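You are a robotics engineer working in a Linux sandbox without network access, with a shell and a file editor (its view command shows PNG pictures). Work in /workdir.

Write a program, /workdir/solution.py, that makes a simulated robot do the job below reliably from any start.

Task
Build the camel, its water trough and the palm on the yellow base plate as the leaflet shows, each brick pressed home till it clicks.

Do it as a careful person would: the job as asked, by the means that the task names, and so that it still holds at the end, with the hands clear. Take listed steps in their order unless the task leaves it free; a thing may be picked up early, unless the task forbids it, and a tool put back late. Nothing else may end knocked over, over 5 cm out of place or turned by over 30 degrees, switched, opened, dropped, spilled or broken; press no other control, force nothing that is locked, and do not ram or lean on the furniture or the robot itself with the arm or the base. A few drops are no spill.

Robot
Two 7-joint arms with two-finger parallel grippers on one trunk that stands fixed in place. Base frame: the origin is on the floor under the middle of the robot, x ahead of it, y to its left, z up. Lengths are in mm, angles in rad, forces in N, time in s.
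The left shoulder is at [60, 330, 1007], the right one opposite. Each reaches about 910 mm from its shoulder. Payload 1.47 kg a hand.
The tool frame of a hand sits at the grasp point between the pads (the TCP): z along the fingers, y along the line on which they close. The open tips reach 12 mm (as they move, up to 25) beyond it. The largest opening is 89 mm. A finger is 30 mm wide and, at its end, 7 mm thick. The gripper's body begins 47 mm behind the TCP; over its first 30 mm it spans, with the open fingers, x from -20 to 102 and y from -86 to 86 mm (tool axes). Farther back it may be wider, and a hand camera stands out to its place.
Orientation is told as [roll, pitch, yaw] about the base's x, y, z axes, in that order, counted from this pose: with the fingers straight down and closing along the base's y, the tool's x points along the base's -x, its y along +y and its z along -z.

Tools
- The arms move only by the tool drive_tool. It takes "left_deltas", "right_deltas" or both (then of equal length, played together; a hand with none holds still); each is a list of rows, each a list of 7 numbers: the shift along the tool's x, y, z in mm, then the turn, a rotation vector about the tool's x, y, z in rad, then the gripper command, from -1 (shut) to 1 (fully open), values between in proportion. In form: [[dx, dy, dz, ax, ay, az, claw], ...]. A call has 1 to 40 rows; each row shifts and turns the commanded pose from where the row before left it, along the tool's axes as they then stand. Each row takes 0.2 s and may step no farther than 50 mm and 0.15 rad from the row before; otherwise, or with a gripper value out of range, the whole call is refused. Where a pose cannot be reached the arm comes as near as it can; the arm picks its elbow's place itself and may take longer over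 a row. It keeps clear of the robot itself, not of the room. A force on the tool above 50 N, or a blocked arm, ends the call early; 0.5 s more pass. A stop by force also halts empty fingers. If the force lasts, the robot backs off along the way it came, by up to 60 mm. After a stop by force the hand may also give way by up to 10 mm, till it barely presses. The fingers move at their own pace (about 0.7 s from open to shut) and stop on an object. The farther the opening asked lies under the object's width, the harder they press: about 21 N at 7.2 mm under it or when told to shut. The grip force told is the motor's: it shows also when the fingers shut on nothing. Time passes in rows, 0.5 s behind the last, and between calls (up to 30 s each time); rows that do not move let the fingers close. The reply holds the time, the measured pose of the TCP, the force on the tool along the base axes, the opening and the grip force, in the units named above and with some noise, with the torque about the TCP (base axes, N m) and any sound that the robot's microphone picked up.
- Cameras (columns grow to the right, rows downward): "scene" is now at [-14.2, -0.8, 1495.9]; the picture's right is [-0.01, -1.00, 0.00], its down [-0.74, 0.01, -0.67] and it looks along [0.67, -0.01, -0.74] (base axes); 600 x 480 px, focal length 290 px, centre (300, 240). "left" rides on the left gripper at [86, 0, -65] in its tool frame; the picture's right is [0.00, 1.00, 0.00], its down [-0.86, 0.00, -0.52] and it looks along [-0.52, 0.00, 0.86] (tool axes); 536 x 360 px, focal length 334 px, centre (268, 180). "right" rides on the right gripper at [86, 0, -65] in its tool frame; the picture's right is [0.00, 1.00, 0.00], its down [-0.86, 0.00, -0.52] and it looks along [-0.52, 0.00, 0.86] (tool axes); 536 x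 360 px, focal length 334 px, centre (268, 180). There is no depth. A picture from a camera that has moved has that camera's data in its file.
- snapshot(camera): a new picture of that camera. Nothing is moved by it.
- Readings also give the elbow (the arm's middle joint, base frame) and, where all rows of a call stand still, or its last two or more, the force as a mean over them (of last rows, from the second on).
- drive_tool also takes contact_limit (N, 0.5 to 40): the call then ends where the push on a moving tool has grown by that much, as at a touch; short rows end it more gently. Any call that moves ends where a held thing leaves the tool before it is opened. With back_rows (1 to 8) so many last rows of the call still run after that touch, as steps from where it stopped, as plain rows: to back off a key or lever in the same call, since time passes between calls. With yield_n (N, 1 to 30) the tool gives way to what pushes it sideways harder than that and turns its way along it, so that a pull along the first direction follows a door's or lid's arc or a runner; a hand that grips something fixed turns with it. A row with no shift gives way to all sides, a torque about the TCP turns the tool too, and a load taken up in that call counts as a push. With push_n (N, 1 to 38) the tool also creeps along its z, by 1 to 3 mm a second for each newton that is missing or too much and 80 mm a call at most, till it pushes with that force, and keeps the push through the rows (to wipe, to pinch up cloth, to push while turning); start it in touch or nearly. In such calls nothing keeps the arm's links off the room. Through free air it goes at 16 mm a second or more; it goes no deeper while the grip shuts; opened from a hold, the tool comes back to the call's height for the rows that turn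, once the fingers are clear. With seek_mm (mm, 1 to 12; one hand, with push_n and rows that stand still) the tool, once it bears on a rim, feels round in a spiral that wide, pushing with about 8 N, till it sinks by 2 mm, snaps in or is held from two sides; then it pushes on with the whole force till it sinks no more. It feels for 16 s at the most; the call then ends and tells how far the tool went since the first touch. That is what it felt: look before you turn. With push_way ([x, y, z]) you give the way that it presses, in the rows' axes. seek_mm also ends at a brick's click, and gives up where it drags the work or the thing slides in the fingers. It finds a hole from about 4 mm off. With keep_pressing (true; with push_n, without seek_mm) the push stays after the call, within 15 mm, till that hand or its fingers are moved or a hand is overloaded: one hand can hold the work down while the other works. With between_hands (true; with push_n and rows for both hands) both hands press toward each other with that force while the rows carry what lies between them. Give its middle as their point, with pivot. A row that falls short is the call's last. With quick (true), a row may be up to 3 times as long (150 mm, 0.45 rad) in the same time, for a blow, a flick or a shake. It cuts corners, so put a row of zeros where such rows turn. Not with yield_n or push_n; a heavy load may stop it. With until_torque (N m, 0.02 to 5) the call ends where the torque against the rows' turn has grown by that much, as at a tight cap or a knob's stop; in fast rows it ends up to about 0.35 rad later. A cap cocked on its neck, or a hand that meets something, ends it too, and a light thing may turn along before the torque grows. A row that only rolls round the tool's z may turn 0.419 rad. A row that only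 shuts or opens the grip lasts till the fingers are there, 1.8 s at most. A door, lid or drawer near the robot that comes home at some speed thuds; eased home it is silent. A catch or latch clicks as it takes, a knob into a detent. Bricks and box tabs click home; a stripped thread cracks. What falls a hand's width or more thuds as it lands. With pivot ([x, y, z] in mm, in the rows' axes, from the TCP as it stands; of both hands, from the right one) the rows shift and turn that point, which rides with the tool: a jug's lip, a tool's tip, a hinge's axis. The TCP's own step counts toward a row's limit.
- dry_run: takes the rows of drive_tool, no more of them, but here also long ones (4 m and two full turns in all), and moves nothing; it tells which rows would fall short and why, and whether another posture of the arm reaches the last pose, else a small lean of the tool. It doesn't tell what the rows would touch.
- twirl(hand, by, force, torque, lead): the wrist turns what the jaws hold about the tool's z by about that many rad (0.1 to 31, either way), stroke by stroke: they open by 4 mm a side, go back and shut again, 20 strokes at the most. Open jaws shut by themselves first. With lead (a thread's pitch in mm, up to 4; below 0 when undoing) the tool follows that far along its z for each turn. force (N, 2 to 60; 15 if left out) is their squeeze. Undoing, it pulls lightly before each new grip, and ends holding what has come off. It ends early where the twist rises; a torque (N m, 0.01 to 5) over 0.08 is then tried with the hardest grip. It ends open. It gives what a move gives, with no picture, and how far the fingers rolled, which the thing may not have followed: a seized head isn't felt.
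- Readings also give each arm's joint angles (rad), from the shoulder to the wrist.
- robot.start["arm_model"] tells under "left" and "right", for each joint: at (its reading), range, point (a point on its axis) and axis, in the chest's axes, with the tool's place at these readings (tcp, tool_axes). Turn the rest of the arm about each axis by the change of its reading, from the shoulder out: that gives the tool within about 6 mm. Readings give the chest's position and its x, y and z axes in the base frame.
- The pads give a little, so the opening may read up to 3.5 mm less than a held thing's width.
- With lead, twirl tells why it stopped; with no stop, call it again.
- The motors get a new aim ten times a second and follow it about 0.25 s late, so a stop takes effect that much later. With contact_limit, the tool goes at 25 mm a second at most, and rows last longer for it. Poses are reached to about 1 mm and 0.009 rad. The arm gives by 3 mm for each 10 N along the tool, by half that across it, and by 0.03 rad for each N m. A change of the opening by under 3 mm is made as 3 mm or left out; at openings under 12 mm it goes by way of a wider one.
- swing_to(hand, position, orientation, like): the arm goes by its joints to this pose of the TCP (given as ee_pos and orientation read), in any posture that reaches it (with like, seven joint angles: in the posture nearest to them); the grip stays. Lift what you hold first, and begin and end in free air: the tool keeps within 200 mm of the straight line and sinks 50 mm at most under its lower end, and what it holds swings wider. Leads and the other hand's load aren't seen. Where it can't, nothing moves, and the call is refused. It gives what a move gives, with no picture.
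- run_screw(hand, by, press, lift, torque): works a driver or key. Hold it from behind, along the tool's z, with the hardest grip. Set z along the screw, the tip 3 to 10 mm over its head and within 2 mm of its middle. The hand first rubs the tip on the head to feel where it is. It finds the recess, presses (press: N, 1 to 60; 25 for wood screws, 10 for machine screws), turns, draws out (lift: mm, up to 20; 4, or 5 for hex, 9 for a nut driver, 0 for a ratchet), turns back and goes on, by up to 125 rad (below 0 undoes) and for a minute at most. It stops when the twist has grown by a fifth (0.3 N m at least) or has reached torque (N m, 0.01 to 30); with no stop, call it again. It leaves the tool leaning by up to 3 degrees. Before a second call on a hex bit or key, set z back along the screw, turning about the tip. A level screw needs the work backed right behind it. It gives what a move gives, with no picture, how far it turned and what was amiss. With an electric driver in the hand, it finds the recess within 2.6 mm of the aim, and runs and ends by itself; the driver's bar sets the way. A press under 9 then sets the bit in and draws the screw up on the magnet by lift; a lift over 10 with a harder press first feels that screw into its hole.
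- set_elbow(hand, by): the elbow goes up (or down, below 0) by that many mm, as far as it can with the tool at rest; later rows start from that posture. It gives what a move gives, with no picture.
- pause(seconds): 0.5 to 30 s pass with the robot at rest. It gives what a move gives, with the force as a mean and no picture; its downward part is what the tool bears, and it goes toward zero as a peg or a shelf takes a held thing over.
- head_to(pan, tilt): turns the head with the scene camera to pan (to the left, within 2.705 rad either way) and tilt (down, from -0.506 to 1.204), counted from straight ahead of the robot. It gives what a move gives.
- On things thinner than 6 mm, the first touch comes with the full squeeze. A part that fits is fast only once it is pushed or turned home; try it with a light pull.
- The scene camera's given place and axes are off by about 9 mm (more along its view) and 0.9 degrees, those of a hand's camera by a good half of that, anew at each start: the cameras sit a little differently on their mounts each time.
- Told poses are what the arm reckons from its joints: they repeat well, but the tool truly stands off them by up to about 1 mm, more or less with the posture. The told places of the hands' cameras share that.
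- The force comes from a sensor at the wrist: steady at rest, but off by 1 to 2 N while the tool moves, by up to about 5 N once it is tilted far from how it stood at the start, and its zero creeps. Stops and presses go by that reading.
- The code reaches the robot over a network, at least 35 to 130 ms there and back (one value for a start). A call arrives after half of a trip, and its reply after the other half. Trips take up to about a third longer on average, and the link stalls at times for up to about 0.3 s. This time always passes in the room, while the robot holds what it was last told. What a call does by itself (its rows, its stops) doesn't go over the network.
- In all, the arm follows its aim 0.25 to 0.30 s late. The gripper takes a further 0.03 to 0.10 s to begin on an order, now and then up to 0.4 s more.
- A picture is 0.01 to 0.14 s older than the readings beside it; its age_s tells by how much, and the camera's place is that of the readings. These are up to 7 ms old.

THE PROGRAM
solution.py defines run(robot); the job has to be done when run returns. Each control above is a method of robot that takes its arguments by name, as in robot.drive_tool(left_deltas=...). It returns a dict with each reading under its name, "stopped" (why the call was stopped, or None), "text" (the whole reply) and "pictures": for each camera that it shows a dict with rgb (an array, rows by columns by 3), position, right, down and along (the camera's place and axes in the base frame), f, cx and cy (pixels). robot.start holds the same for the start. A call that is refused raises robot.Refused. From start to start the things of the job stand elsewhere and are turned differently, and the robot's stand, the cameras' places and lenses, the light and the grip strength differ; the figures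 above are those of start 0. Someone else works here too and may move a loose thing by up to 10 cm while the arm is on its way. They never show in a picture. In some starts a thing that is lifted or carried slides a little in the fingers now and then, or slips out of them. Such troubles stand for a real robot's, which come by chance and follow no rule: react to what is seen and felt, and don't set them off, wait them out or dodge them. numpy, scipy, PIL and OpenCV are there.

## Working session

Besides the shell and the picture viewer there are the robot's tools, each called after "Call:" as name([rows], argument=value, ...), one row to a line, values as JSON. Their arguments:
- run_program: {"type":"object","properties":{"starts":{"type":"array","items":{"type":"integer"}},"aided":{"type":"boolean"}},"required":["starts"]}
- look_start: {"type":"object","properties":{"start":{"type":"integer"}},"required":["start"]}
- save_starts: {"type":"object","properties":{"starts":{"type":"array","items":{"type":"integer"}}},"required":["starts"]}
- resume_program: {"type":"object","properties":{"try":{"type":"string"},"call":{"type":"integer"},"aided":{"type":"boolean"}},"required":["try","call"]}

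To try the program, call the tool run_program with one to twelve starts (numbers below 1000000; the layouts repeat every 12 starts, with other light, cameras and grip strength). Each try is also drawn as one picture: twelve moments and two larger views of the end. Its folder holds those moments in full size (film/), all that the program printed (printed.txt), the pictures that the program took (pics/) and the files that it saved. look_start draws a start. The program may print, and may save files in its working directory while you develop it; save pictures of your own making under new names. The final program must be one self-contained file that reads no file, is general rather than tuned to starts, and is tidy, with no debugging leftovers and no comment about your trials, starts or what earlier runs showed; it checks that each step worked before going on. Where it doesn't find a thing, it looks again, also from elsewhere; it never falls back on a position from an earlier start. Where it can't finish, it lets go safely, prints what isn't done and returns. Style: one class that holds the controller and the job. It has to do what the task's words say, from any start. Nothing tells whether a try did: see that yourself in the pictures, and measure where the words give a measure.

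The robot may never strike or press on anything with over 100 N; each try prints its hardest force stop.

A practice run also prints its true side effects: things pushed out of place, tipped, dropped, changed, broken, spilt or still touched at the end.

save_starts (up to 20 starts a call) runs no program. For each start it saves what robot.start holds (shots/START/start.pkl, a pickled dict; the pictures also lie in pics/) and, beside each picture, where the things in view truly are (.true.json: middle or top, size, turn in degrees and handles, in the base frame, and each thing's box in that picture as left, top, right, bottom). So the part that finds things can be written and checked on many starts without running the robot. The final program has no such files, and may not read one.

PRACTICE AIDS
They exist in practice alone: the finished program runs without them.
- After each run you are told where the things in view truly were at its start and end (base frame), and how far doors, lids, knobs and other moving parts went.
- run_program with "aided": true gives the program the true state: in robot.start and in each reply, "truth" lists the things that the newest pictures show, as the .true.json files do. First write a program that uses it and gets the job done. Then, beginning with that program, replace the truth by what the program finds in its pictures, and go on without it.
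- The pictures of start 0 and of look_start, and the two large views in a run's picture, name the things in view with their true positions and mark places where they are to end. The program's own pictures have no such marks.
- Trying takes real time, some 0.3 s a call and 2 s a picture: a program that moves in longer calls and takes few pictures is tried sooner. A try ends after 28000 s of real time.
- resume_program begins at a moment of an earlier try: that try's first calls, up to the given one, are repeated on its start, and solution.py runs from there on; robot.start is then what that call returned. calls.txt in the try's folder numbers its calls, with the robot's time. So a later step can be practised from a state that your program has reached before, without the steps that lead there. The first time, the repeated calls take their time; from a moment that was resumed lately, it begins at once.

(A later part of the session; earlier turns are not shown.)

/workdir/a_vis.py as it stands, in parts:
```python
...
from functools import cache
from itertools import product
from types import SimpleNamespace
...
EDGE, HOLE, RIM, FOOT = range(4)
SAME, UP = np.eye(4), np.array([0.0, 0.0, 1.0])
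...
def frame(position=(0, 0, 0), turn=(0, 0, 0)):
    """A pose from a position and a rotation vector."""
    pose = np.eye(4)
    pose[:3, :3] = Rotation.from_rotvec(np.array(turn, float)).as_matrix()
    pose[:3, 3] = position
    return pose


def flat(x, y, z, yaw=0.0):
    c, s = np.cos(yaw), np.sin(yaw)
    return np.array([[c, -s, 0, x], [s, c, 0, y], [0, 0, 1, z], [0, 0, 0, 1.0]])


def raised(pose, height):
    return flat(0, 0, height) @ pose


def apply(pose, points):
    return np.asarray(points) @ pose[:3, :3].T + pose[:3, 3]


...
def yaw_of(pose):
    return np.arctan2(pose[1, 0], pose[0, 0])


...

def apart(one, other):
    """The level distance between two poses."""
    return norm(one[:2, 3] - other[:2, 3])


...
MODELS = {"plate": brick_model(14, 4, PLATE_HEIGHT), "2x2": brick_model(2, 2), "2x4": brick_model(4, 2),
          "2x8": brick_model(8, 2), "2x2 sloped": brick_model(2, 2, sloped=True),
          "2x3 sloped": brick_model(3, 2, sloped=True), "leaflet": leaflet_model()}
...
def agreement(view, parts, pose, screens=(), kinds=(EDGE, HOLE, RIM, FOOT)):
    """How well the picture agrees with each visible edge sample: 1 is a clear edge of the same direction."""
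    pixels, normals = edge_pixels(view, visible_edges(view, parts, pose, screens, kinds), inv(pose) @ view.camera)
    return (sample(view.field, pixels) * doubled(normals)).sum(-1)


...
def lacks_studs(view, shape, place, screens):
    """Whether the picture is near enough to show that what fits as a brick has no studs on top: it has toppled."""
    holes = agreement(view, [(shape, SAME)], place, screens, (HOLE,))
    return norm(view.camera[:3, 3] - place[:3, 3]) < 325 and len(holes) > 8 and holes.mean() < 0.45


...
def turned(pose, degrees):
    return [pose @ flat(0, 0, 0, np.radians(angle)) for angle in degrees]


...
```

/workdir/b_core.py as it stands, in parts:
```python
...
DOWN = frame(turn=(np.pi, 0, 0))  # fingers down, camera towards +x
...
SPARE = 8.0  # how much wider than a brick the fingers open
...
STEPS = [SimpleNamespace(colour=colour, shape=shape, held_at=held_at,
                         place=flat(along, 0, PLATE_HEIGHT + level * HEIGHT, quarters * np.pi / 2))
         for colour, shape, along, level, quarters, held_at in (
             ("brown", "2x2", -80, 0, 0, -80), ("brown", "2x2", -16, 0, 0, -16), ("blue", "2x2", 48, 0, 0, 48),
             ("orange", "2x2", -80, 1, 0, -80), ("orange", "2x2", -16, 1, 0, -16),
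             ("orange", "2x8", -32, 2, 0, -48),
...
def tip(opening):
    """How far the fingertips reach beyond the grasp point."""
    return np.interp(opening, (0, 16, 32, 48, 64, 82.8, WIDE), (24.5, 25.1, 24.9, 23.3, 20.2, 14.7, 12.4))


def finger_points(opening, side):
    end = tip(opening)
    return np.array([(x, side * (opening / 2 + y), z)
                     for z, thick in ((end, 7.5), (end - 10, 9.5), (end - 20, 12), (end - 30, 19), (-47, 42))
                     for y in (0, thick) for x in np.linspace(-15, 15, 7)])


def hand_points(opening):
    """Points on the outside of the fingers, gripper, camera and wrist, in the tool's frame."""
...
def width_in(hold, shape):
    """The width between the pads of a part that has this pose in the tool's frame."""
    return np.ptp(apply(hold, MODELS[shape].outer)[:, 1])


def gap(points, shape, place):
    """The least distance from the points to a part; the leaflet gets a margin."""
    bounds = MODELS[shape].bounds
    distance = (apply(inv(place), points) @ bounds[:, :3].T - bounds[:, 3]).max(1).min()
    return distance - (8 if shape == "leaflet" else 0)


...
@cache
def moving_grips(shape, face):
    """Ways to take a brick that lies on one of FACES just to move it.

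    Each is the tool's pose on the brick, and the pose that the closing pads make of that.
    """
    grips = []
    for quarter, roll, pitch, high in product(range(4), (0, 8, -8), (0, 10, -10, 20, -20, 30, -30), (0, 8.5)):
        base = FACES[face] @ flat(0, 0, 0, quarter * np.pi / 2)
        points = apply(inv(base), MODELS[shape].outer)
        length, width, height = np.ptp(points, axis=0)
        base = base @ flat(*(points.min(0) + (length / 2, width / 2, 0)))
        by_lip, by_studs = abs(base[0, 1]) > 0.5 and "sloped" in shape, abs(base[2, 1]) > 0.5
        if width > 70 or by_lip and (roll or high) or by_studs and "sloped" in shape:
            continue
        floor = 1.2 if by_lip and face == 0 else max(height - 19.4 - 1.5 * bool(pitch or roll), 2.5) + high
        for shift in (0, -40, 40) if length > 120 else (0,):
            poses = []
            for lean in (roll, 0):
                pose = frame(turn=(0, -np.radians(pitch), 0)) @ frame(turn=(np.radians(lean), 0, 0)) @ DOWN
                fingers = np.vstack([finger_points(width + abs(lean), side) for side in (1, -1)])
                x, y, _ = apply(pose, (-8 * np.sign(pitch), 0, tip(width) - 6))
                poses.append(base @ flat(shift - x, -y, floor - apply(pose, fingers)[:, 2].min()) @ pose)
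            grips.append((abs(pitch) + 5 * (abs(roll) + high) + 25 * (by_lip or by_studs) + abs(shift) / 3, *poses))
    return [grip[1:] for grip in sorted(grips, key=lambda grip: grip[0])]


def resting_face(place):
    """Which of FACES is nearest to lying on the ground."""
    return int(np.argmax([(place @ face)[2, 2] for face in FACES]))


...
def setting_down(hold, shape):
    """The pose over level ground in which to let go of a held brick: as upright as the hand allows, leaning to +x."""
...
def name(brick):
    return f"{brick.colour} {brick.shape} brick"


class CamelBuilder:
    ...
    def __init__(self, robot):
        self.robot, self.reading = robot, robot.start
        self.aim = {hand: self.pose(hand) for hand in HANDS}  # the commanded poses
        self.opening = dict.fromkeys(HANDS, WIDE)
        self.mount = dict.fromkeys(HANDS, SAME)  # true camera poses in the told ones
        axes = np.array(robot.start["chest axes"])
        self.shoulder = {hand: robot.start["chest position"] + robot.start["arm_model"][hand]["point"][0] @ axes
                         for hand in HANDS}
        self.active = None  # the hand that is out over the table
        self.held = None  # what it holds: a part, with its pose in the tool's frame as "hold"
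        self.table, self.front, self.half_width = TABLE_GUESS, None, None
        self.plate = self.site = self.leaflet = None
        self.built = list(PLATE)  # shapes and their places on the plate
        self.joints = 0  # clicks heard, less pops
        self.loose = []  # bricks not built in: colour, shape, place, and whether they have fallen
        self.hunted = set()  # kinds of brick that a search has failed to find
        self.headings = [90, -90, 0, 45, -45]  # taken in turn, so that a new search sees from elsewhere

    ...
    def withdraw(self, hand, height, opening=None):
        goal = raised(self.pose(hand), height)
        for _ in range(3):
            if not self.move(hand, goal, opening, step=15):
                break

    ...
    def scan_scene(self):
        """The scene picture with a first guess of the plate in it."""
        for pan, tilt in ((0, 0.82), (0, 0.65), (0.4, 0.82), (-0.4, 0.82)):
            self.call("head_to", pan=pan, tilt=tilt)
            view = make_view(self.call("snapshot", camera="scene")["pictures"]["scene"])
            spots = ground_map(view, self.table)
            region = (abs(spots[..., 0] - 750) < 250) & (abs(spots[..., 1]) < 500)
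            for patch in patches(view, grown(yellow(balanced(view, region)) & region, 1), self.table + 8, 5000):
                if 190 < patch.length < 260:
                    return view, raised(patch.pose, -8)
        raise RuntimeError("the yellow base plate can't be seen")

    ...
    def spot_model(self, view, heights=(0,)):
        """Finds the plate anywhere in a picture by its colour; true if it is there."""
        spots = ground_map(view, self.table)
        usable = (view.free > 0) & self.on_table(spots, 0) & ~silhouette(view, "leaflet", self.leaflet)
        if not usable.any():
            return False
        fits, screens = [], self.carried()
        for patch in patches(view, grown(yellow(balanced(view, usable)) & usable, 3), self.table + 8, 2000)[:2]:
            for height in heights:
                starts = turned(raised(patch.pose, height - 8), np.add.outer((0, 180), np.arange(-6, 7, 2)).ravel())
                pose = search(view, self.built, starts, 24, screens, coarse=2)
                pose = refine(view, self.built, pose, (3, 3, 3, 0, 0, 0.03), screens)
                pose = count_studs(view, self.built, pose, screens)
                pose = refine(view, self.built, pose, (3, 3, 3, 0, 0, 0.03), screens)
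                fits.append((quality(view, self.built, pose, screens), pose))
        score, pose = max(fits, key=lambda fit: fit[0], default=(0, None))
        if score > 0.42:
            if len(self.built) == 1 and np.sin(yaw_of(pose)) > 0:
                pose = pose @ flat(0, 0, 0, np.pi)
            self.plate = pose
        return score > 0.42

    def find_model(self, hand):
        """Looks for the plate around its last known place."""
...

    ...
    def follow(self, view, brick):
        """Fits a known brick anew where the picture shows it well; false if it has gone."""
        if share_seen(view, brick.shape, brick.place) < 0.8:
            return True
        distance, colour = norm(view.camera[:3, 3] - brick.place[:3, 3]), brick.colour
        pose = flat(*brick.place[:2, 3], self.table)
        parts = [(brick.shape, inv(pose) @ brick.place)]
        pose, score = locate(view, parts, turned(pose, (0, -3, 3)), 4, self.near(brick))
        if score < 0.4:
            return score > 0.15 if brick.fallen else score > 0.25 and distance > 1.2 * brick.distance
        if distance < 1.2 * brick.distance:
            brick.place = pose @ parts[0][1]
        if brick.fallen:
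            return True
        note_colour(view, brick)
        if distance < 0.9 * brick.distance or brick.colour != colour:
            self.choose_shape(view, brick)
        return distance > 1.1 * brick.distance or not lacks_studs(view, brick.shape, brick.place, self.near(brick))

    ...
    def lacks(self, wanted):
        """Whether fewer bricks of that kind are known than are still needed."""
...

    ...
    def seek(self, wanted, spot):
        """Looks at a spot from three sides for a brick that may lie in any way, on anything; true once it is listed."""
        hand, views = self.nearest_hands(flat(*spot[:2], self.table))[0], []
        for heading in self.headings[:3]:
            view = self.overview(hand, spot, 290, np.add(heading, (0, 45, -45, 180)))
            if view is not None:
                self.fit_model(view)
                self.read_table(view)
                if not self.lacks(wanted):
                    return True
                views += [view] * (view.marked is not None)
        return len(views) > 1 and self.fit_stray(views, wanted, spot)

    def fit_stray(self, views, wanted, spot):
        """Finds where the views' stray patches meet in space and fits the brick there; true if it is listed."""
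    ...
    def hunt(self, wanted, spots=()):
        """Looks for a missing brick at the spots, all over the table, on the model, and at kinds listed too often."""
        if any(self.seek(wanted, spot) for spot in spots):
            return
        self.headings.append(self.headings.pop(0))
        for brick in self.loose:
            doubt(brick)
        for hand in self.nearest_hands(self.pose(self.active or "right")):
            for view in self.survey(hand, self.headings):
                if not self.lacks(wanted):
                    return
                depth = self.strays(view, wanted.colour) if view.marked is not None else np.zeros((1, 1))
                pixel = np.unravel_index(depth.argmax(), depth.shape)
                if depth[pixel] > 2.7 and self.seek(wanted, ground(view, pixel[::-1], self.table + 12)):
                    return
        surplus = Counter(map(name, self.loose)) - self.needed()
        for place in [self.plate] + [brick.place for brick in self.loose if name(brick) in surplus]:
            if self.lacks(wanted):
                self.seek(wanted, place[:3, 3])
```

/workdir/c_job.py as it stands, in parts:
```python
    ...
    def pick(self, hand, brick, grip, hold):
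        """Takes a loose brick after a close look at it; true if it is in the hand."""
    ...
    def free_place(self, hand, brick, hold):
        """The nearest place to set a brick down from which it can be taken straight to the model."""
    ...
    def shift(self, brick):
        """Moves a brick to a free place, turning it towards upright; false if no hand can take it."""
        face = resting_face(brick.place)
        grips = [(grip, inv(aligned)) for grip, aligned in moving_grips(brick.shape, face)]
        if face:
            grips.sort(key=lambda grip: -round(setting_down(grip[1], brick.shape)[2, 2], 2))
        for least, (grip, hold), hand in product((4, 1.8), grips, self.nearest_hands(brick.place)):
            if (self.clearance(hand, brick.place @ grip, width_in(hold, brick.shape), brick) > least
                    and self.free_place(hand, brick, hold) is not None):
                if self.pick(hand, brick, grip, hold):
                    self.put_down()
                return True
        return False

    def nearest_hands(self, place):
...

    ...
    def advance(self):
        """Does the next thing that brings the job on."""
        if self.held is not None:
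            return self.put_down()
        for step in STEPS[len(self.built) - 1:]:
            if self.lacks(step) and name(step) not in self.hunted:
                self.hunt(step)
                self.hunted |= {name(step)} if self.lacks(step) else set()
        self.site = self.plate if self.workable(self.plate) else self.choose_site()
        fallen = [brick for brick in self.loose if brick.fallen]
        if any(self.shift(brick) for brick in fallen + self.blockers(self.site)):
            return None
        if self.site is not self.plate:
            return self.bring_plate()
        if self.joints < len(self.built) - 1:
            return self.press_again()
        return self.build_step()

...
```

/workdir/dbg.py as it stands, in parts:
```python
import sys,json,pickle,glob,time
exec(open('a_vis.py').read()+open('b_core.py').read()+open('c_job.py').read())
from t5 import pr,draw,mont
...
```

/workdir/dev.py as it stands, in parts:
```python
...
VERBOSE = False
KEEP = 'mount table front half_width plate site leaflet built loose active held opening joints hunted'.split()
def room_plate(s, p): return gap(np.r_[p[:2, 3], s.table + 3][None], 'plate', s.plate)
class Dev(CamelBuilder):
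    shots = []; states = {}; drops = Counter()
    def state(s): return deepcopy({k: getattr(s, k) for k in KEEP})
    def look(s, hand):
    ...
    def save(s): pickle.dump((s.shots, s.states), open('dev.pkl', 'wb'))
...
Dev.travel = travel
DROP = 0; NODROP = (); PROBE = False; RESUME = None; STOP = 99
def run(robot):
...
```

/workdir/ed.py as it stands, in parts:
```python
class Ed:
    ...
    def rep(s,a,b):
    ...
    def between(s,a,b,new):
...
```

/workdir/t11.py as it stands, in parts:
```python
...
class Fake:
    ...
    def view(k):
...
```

```bash
cd /workdir && cat > e_7c.py <<'EOF'
from ed import Ed
e=Ed('a_vis.py')
e.rep('''    holes = agreement(view, [(shape, SAME)], place, screens, (HOLE,))
    return norm(view.camera[:3, 3] - place[:3, 3]) < 325 and len(holes) > 8 and holes.mean() < 0.45
''','''    holes, walls = (agreement(view, [(shape, SAME)], place, screens, kinds) for kinds in ((HOLE,), (RIM, FOOT)))
    return (norm(view.camera[:3, 3] - place[:3, 3]) < 325 and min(len(holes), len(walls)) > 8
            and holes.mean() + walls.mean() < 0.62)
''')
e.save()
e=Ed('b_core.py')
e.between('''@cache
def moving_grips(shape, face):''','def resting_face(place):','''def moving_grips(shape, place):
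    """Ways to take a brick just to move it, however it lies; the plainest come first.

    Each is the tool's pose on the brick, and the brick's pose in the tool's frame once the pads have closed.
    """
    grips, up = [], place[2, :3]
    for closing in np.vstack([np.eye(3), -np.eye(3)]):
        by_lip, by_studs = closing[0] != 0 and "sloped" in shape, closing[2] != 0
        if abs(closing @ up) > 0.72 or by_studs and "sloped" in shape:
            continue
        along, base = np.cross(closing, up) / norm(np.cross(closing, up)), np.eye(4)
        base[:3, :3] = np.c_[along, closing, np.cross(along, closing)]
        points = apply(inv(base), MODELS[shape].outer)
        length, width, height = np.ptp(points, axis=0)
        base = base @ flat(*(points.min(0) + (length / 2, width / 2, 0)))
        for roll, pitch, high, shift in product((0, 8, -8), (0, 10, -10, 20, -20, 30, -30), (0, 8.5), (0, -40, 40)):
            if width > 70 or by_lip and (roll or high) or shift and length < 120:
                continue
            floor = 1.2 if by_lip and up[2] > 0.7 else max(height - 19.4 - 1.5 * bool(pitch or roll), 2.5) + high
            poses = []
            for lean in (roll, 0):
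                pose = frame(turn=(0, -np.radians(pitch), 0)) @ frame(turn=(np.radians(lean), 0, 0)) @ DOWN
                fingers = np.vstack([finger_points(width + abs(lean), side) for side in (1, -1)])
                x, y, _ = apply(pose, (-8 * np.sign(pitch), 0, tip(width) - 6))
                poses.append(base @ flat(shift - x, -y, floor - apply(pose, fingers)[:, 2].min()) @ pose)
            cost = abs(pitch) + 5 * (abs(roll) + high) + 25 * (by_lip or by_studs) + abs(shift) / 3
            grips.append((cost + 100 * abs(closing @ up), poses[0], inv(poses[1])))
    return [grip[1:] for grip in sorted(grips, key=lambda grip: grip[0])]


''')
e.rep('''                if 190 < patch.length < 260:
                    return view, raised(patch.pose, -8)
''','''                if 190 < patch.length < 260:
                    return view, raised(facing(patch.pose, (0, -1)), -8)
''')
e.rep('''            for height in heights:
                starts = turned(raised(patch.pose, height - 8), np.add.outer((0, 180), np.arange(-6, 7, 2)).ravel())
''','''            for height in heights:
                starts = turned(raised(facing(patch.pose, self.plate[:2, 0]), height - 8), range(-6, 7, 2))
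''')
e.rep('''            if len(self.built) == 1 and np.sin(yaw_of(pose)) > 0:
                pose = pose @ flat(0, 0, 0, np.pi)
''','')
e.rep('''        """Fits a known brick anew where the picture shows it well; false if it has gone."""
''','''        """Fits a known brick anew where the picture shows it well; false if it has gone."""
        if not brick.fallen and gap(brick.place[None, :3, 3] + 3 * UP, "plate", self.plate) < 0:
            return False
''')
e.rep('''        self.hunted = set()  # kinds of brick that a search has failed to find
''','''        self.searches = Counter()  # how often each kind of brick was looked for in vain
''')
e.rep('''        hand, views = self.nearest_hands(flat(*spot[:2], self.table))[0], []
''','''        if self.searches[name(wanted)] >= 12:
            raise RuntimeError(f"the {name(wanted)} can't be found")
        hand, views = self.nearest_hands(flat(*spot[:2], self.table))[0], []
''')
e.rep('''        return len(views) > 1 and self.fit_stray(views, wanted, spot)
''','''        found = len(views) > 1 and self.fit_stray(views, wanted, spot)
        self.searches[name(wanted)] += not found
        return found
''')
e.rep('''        for _ in range(3):
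            if scores.max() < 5:''','''        for _ in range(1 if wanted.shape == "2x8" else 3):
            if scores.max() < 5:''')
e.rep('''        if any(self.seek(wanted, spot) for spot in spots):
            return
        self.headings.append(self.headings.pop(0))
''','''        with suppress(RuntimeError):
            self.find_model(self.active or "right")
        if any(self.seek(wanted, spot) for spot in spots):
            return
        self.headings.append(self.headings.pop(0))
        self.loose = [brick for brick in self.loose if not brick.fallen]
''')
e.save()
e=Ed('a_vis.py')
e.rep('''def apart(one, other):''','''def facing(pose, way):
    """The pose, turned about if its x points against the level way."""
    return pose if pose[:2, 0] @ way > 0 else pose @ flat(0, 0, 0, np.pi)


def apart(one, other):''')
e.save()
e=Ed('c_job.py')
e.rep('''        face = resting_face(brick.place)
        grips = [(grip, inv(aligned)) for grip, aligned in moving_grips(brick.shape, face)]
        if face:
''','''        grips = moving_grips(brick.shape, brick.place)
        if resting_face(brick.place):
''')
e.rep('''        for step in STEPS[len(self.built) - 1:]:
            if self.lacks(step) and name(step) not in self.hunted:
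                self.hunt(step)
                self.hunted |= {name(step)} if self.lacks(step) else set()
''','''        for step in STEPS[len(self.built) - 1:]:
            if self.lacks(step) and self.searches[name(step)] < 4:
                self.hunt(step)
                break
''')
e.save()
Ed('dev.py').rep("joints hunted'","joints searches'").save()
EOF
python e_7c.py; cat > t33.py <<'EOF'
from dbg import *
for shape in ('2x2','2x2 sloped','2x3 sloped','2x8','2x4'):
    for rv in ((0,0,0),(0,180,0),(0,90,0),(0,-90,0),(90,0,0),(0,128,0),(0,-128,0),(128,0,0),(0,140,0),(0,157,0)):
        P=frame(turn=np.radians(rv)); P=raised(P,-apply(P,MODELS[shape].outer)[:,2].min()); t0=time.time()
        G=moving_grips(shape,P)
        ok=[(g,h) for g,h in G if apply(P@g,hand_points(width_in(h,shape)+SPARE))[:,2].min()>0.8]
        L=[setting_down(h,shape) for g,h in ok]
        t=sorted((round(np.degrees(np.arccos(np.clip(l[2,2],-1,1)))), round(np.degrees(np.arccos(np.clip(-(P@g)[2,2],-1,1)))),round(np.degrees(np.arccos(-(l@inv(h))[2,2])))) for l,(g,h) in zip(L,ok))
        print(shape,rv,len(G),len(ok),t[:1]+t[len(t)//10:len(t)//10+1],'%.2fs'%(time.time()-t0))
EOF
python t33.py
```

```text
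2x2 (0, 0, 0) 168 168 [(0, 0, 0), (0, 8, 0)] 0.51s
2x2 (0, 180, 0) 168 168 [(100, 30, 50), (105, 21, 55)] 0.41s
2x2 (0, 90, 0) 168 168 [(15, 30, 45), (25, 30, 35)] 0.41s
2x2 (0, -90, 0) 168 168 [(15, 30, 45), (25, 30, 35)] 0.40s
2x2 (90, 0, 0) 168 168 [(15, 30, 45), (25, 30, 35)] 0.42s
2x2 (0, 128, 0) 168 140 [(30, 31, 60), (30, 40, 60)] 0.40s
2x2 (0, -128, 0) 168 140 [(30, 31, 60), (30, 40, 60)] 0.46s
2x2 (128, 0, 0) 168 140 [(30, 31, 60), (30, 40, 60)] 0.38s
2x2 (0, 140, 0) 168 98 [(55, 30, 55), (65, 20, 55)] 0.34s
2x2 (0, 157, 0) 168 140 [(72, 30, 55), (92, 21, 45)] 0.39s
2x2 sloped (0, 0, 0) 98 98 [(0, 0, 0), (0, 8, 0)] 0.23s
2x2 sloped (0, 180, 0) 98 98 [(100, 30, 50), (105, 31, 45)] 0.25s
2x2 sloped (0, 90, 0) 84 84 [(15, 30, 45), (20, 21, 50)] 0.20s
2x2 sloped (0, -90, 0) 84 84 [(15, 30, 45), (20, 21, 50)] 0.21s
2x2 sloped (90, 0, 0) 14 14 [(20, 30, 40), (25, 20, 45)] 0.04s
2x2 sloped (0, 128, 0) 84 84 [(43, 30, 55), (48, 21, 60)] 0.21s
2x2 sloped (0, -128, 0) 84 84 [(53, 30, 45), (58, 31, 40)] 0.21s
2x2 sloped (128, 0, 0) 14 14 [(43, 30, 55), (48, 20, 60)] 0.04s
2x2 sloped (0, 140, 0) 98 84 [(55, 30, 55), (60, 21, 60)] 0.23s
2x2 sloped (0, 157, 0) 98 84 [(72, 30, 55), (82, 21, 55)] 0.23s
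2x3 sloped (0, 0, 0) 98 98 [(0, 0, 0), (0, 8, 0)] 0.23s
2x3 sloped (0, 180, 0) 98 98 [(90, 30, 60), (90, 31, 60)] 0.24s
2x3 sloped (0, 90, 0) 84 84 [(10, 30, 50), (15, 21, 55)] 0.21s
2x3 sloped (0, -90, 0) 84 84 [(10, 30, 50), (15, 21, 55)] 0.21s
2x3 sloped (90, 0, 0) 14 14 [(20, 30, 40), (25, 20, 45)] 0.08s
2x3 sloped (0, 128, 0) 84 84 [(38, 30, 60), (48, 21, 60)] 0.25s
2x3 sloped (0, -128, 0) 84 84 [(43, 30, 55), (48, 21, 60)] 0.20s
2x3 sloped (128, 0, 0) 14 14 [(43, 30, 55), (48, 20, 60)] 0.04s
2x3 sloped (0, 140, 0) 98 84 [(50, 30, 60), (60, 21, 60)] 0.23s
2x3 sloped (0, 157, 0) 98 84 [(67, 30, 60), (77, 21, 60)] 0.22s
2x8 (0, 0, 0) 252 252 [(0, 0, 0), (0, 8, 0)] 0.60s
2x8 (0, 180, 0) 252 252 [(90, 30, 60), (90, 31, 60)] 0.59s
2x8 (0, 90, 0) 168 168 [(5, 30, 55), (15, 31, 45)] 0.61s
2x8 (0, -90, 0) 168 168 [(5, 30, 55), (15, 31, 45)] 0.79s
2x8 (90, 0, 0) 252 252 [(30, 0, 60), (30, 10, 60)] 1.10s
2x8 (0, 128, 0) 168 168 [(30, 30, 60), (30, 35, 60)] 0.39s
2x8 (0, -128, 0) 168 168 [(30, 30, 60), (30, 35, 60)] 0.41s
2x8 (128, 0, 0) 252 168 [(30, 31, 60), (30, 31, 60)] 0.53s
2x8 (0, 140, 0) 84 84 [(50, 30, 60), (55, 31, 55)] 0.21s
2x8 (0, 157, 0) 252 252 [(67, 30, 60), (72, 30, 55)] 0.76s
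2x4 (0, 0, 0) 168 168 [(0, 0, 0), (0, 8, 0)] 0.40s
2x4 (0, 180, 0) 168 168 [(90, 30, 60), (100, 21, 60)] 0.89s
2x4 (0, 90, 0) 168 168 [(10, 20, 60), (20, 13, 60)] 0.89s
2x4 (0, -90, 0) 168 168 [(10, 20, 60), (20, 13, 60)] 0.90s
2x4 (90, 0, 0) 168 168 [(15, 20, 55), (25, 13, 55)] 0.52s
2x4 (0, 128, 0) 168 168 [(30, 30, 60), (30, 35, 60)] 0.39s
2x4 (0, -128, 0) 168 168 [(30, 30, 60), (30, 35, 60)] 0.40s
2x4 (128, 0, 0) 168 140 [(30, 31, 60), (30, 39, 60)] 0.37s
2x4 (0, 140, 0) 168 110 [(50, 30, 60), (60, 21, 60)] 0.42s
2x4 (0, 157, 0) 168 140 [(67, 30, 60), (82, 31, 45)] 0.38s
```

```bash
cd /workdir && cat > e_7d.py <<'EOF'
from ed import Ed
e=Ed('c_job.py')
e.rep('''                self.hunt(step)
                break
''','''                self.hunt(step)
                if any(brick.fallen for brick in self.loose):
                    break
''')
e.between('''        for least, (grip, hold), hand in product((4, 1.8), grips''','''                if self.pick(hand, brick, grip, hold):''','''        options = ((hand, grip, hold)
                   for least, (grip, hold), hand in product((4, 1.8), grips, self.nearest_hands(brick.place))
                   if self.clearance(hand, brick.place @ grip, width_in(hold, brick.shape), brick) > least)
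        for hand, grip, hold in islice(options, 40):
            if self.free_place(hand, brick, hold) is not None:
''')
e.save()
Ed('a_vis.py').rep("from itertools import product","from itertools import islice, product").save()
e=Ed('dev.py')
e.rep('''    def state(s):''','''    def watch(s):
        if time.process_time() > CPU: raise RuntimeError('dev cpu limit')
    def clearance(s, *a): s.watch(); return super().clearance(*a)
    def call(s, *a, **k): s.watch(); return super().call(*a, **k)
    def state(s):''')
e.rep("DROP = 0;","CPU = 900; DROP = 0;")
e.save()
EOF
python e_7d.py; grep -n "'cpu\|cpu " runs/014_start*/printed.txt; ./mk.sh dev "DROP=0"; sed -n '/def shift/,/return False/p' c_job.py
```

```text
runs/014_start0/printed.txt:2:built 20 calls 792 clock 1083.1 cpu 135
runs/014_start1/printed.txt:2:built 20 calls 792 clock 1077.8 cpu 163
runs/014_start2/printed.txt:2:built 9 calls 675 clock 1096.3 cpu 243
runs/014_start3/printed.txt:2:built 20 calls 778 clock 1026.1 cpu 132
runs/014_start4/printed.txt:2:built 20 calls 775 clock 1066.5 cpu 149
runs/014_start6/printed.txt:3:built 0 calls 151 clock 239.8 cpu 32
runs/014_start7/printed.txt:2:built 20 calls 821 clock 1069.2 cpu 136
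runs/014_start8/printed.txt:2:built 20 calls 784 clock 1035.0 cpu 142
1845 solution.py
    def shift(self, brick):
        """Moves a brick to a free place, turning it towards upright; false if no hand can take it."""
        grips = moving_grips(brick.shape, brick.place)
        if resting_face(brick.place):
            grips.sort(key=lambda grip: -round(setting_down(grip[1], brick.shape)[2, 2], 2))
        options = ((hand, grip, hold)
                   for least, (grip, hold), hand in product((4, 1.8), grips, self.nearest_hands(brick.place))
                   if self.clearance(hand, brick.place @ grip, width_in(hold, brick.shape), brick) > least)
        for hand, grip, hold in islice(options, 40):
            if self.free_place(hand, brick, hold) is not None:
                if self.pick(hand, brick, grip, hold):
                    self.put_down()
                return True
        return False
```

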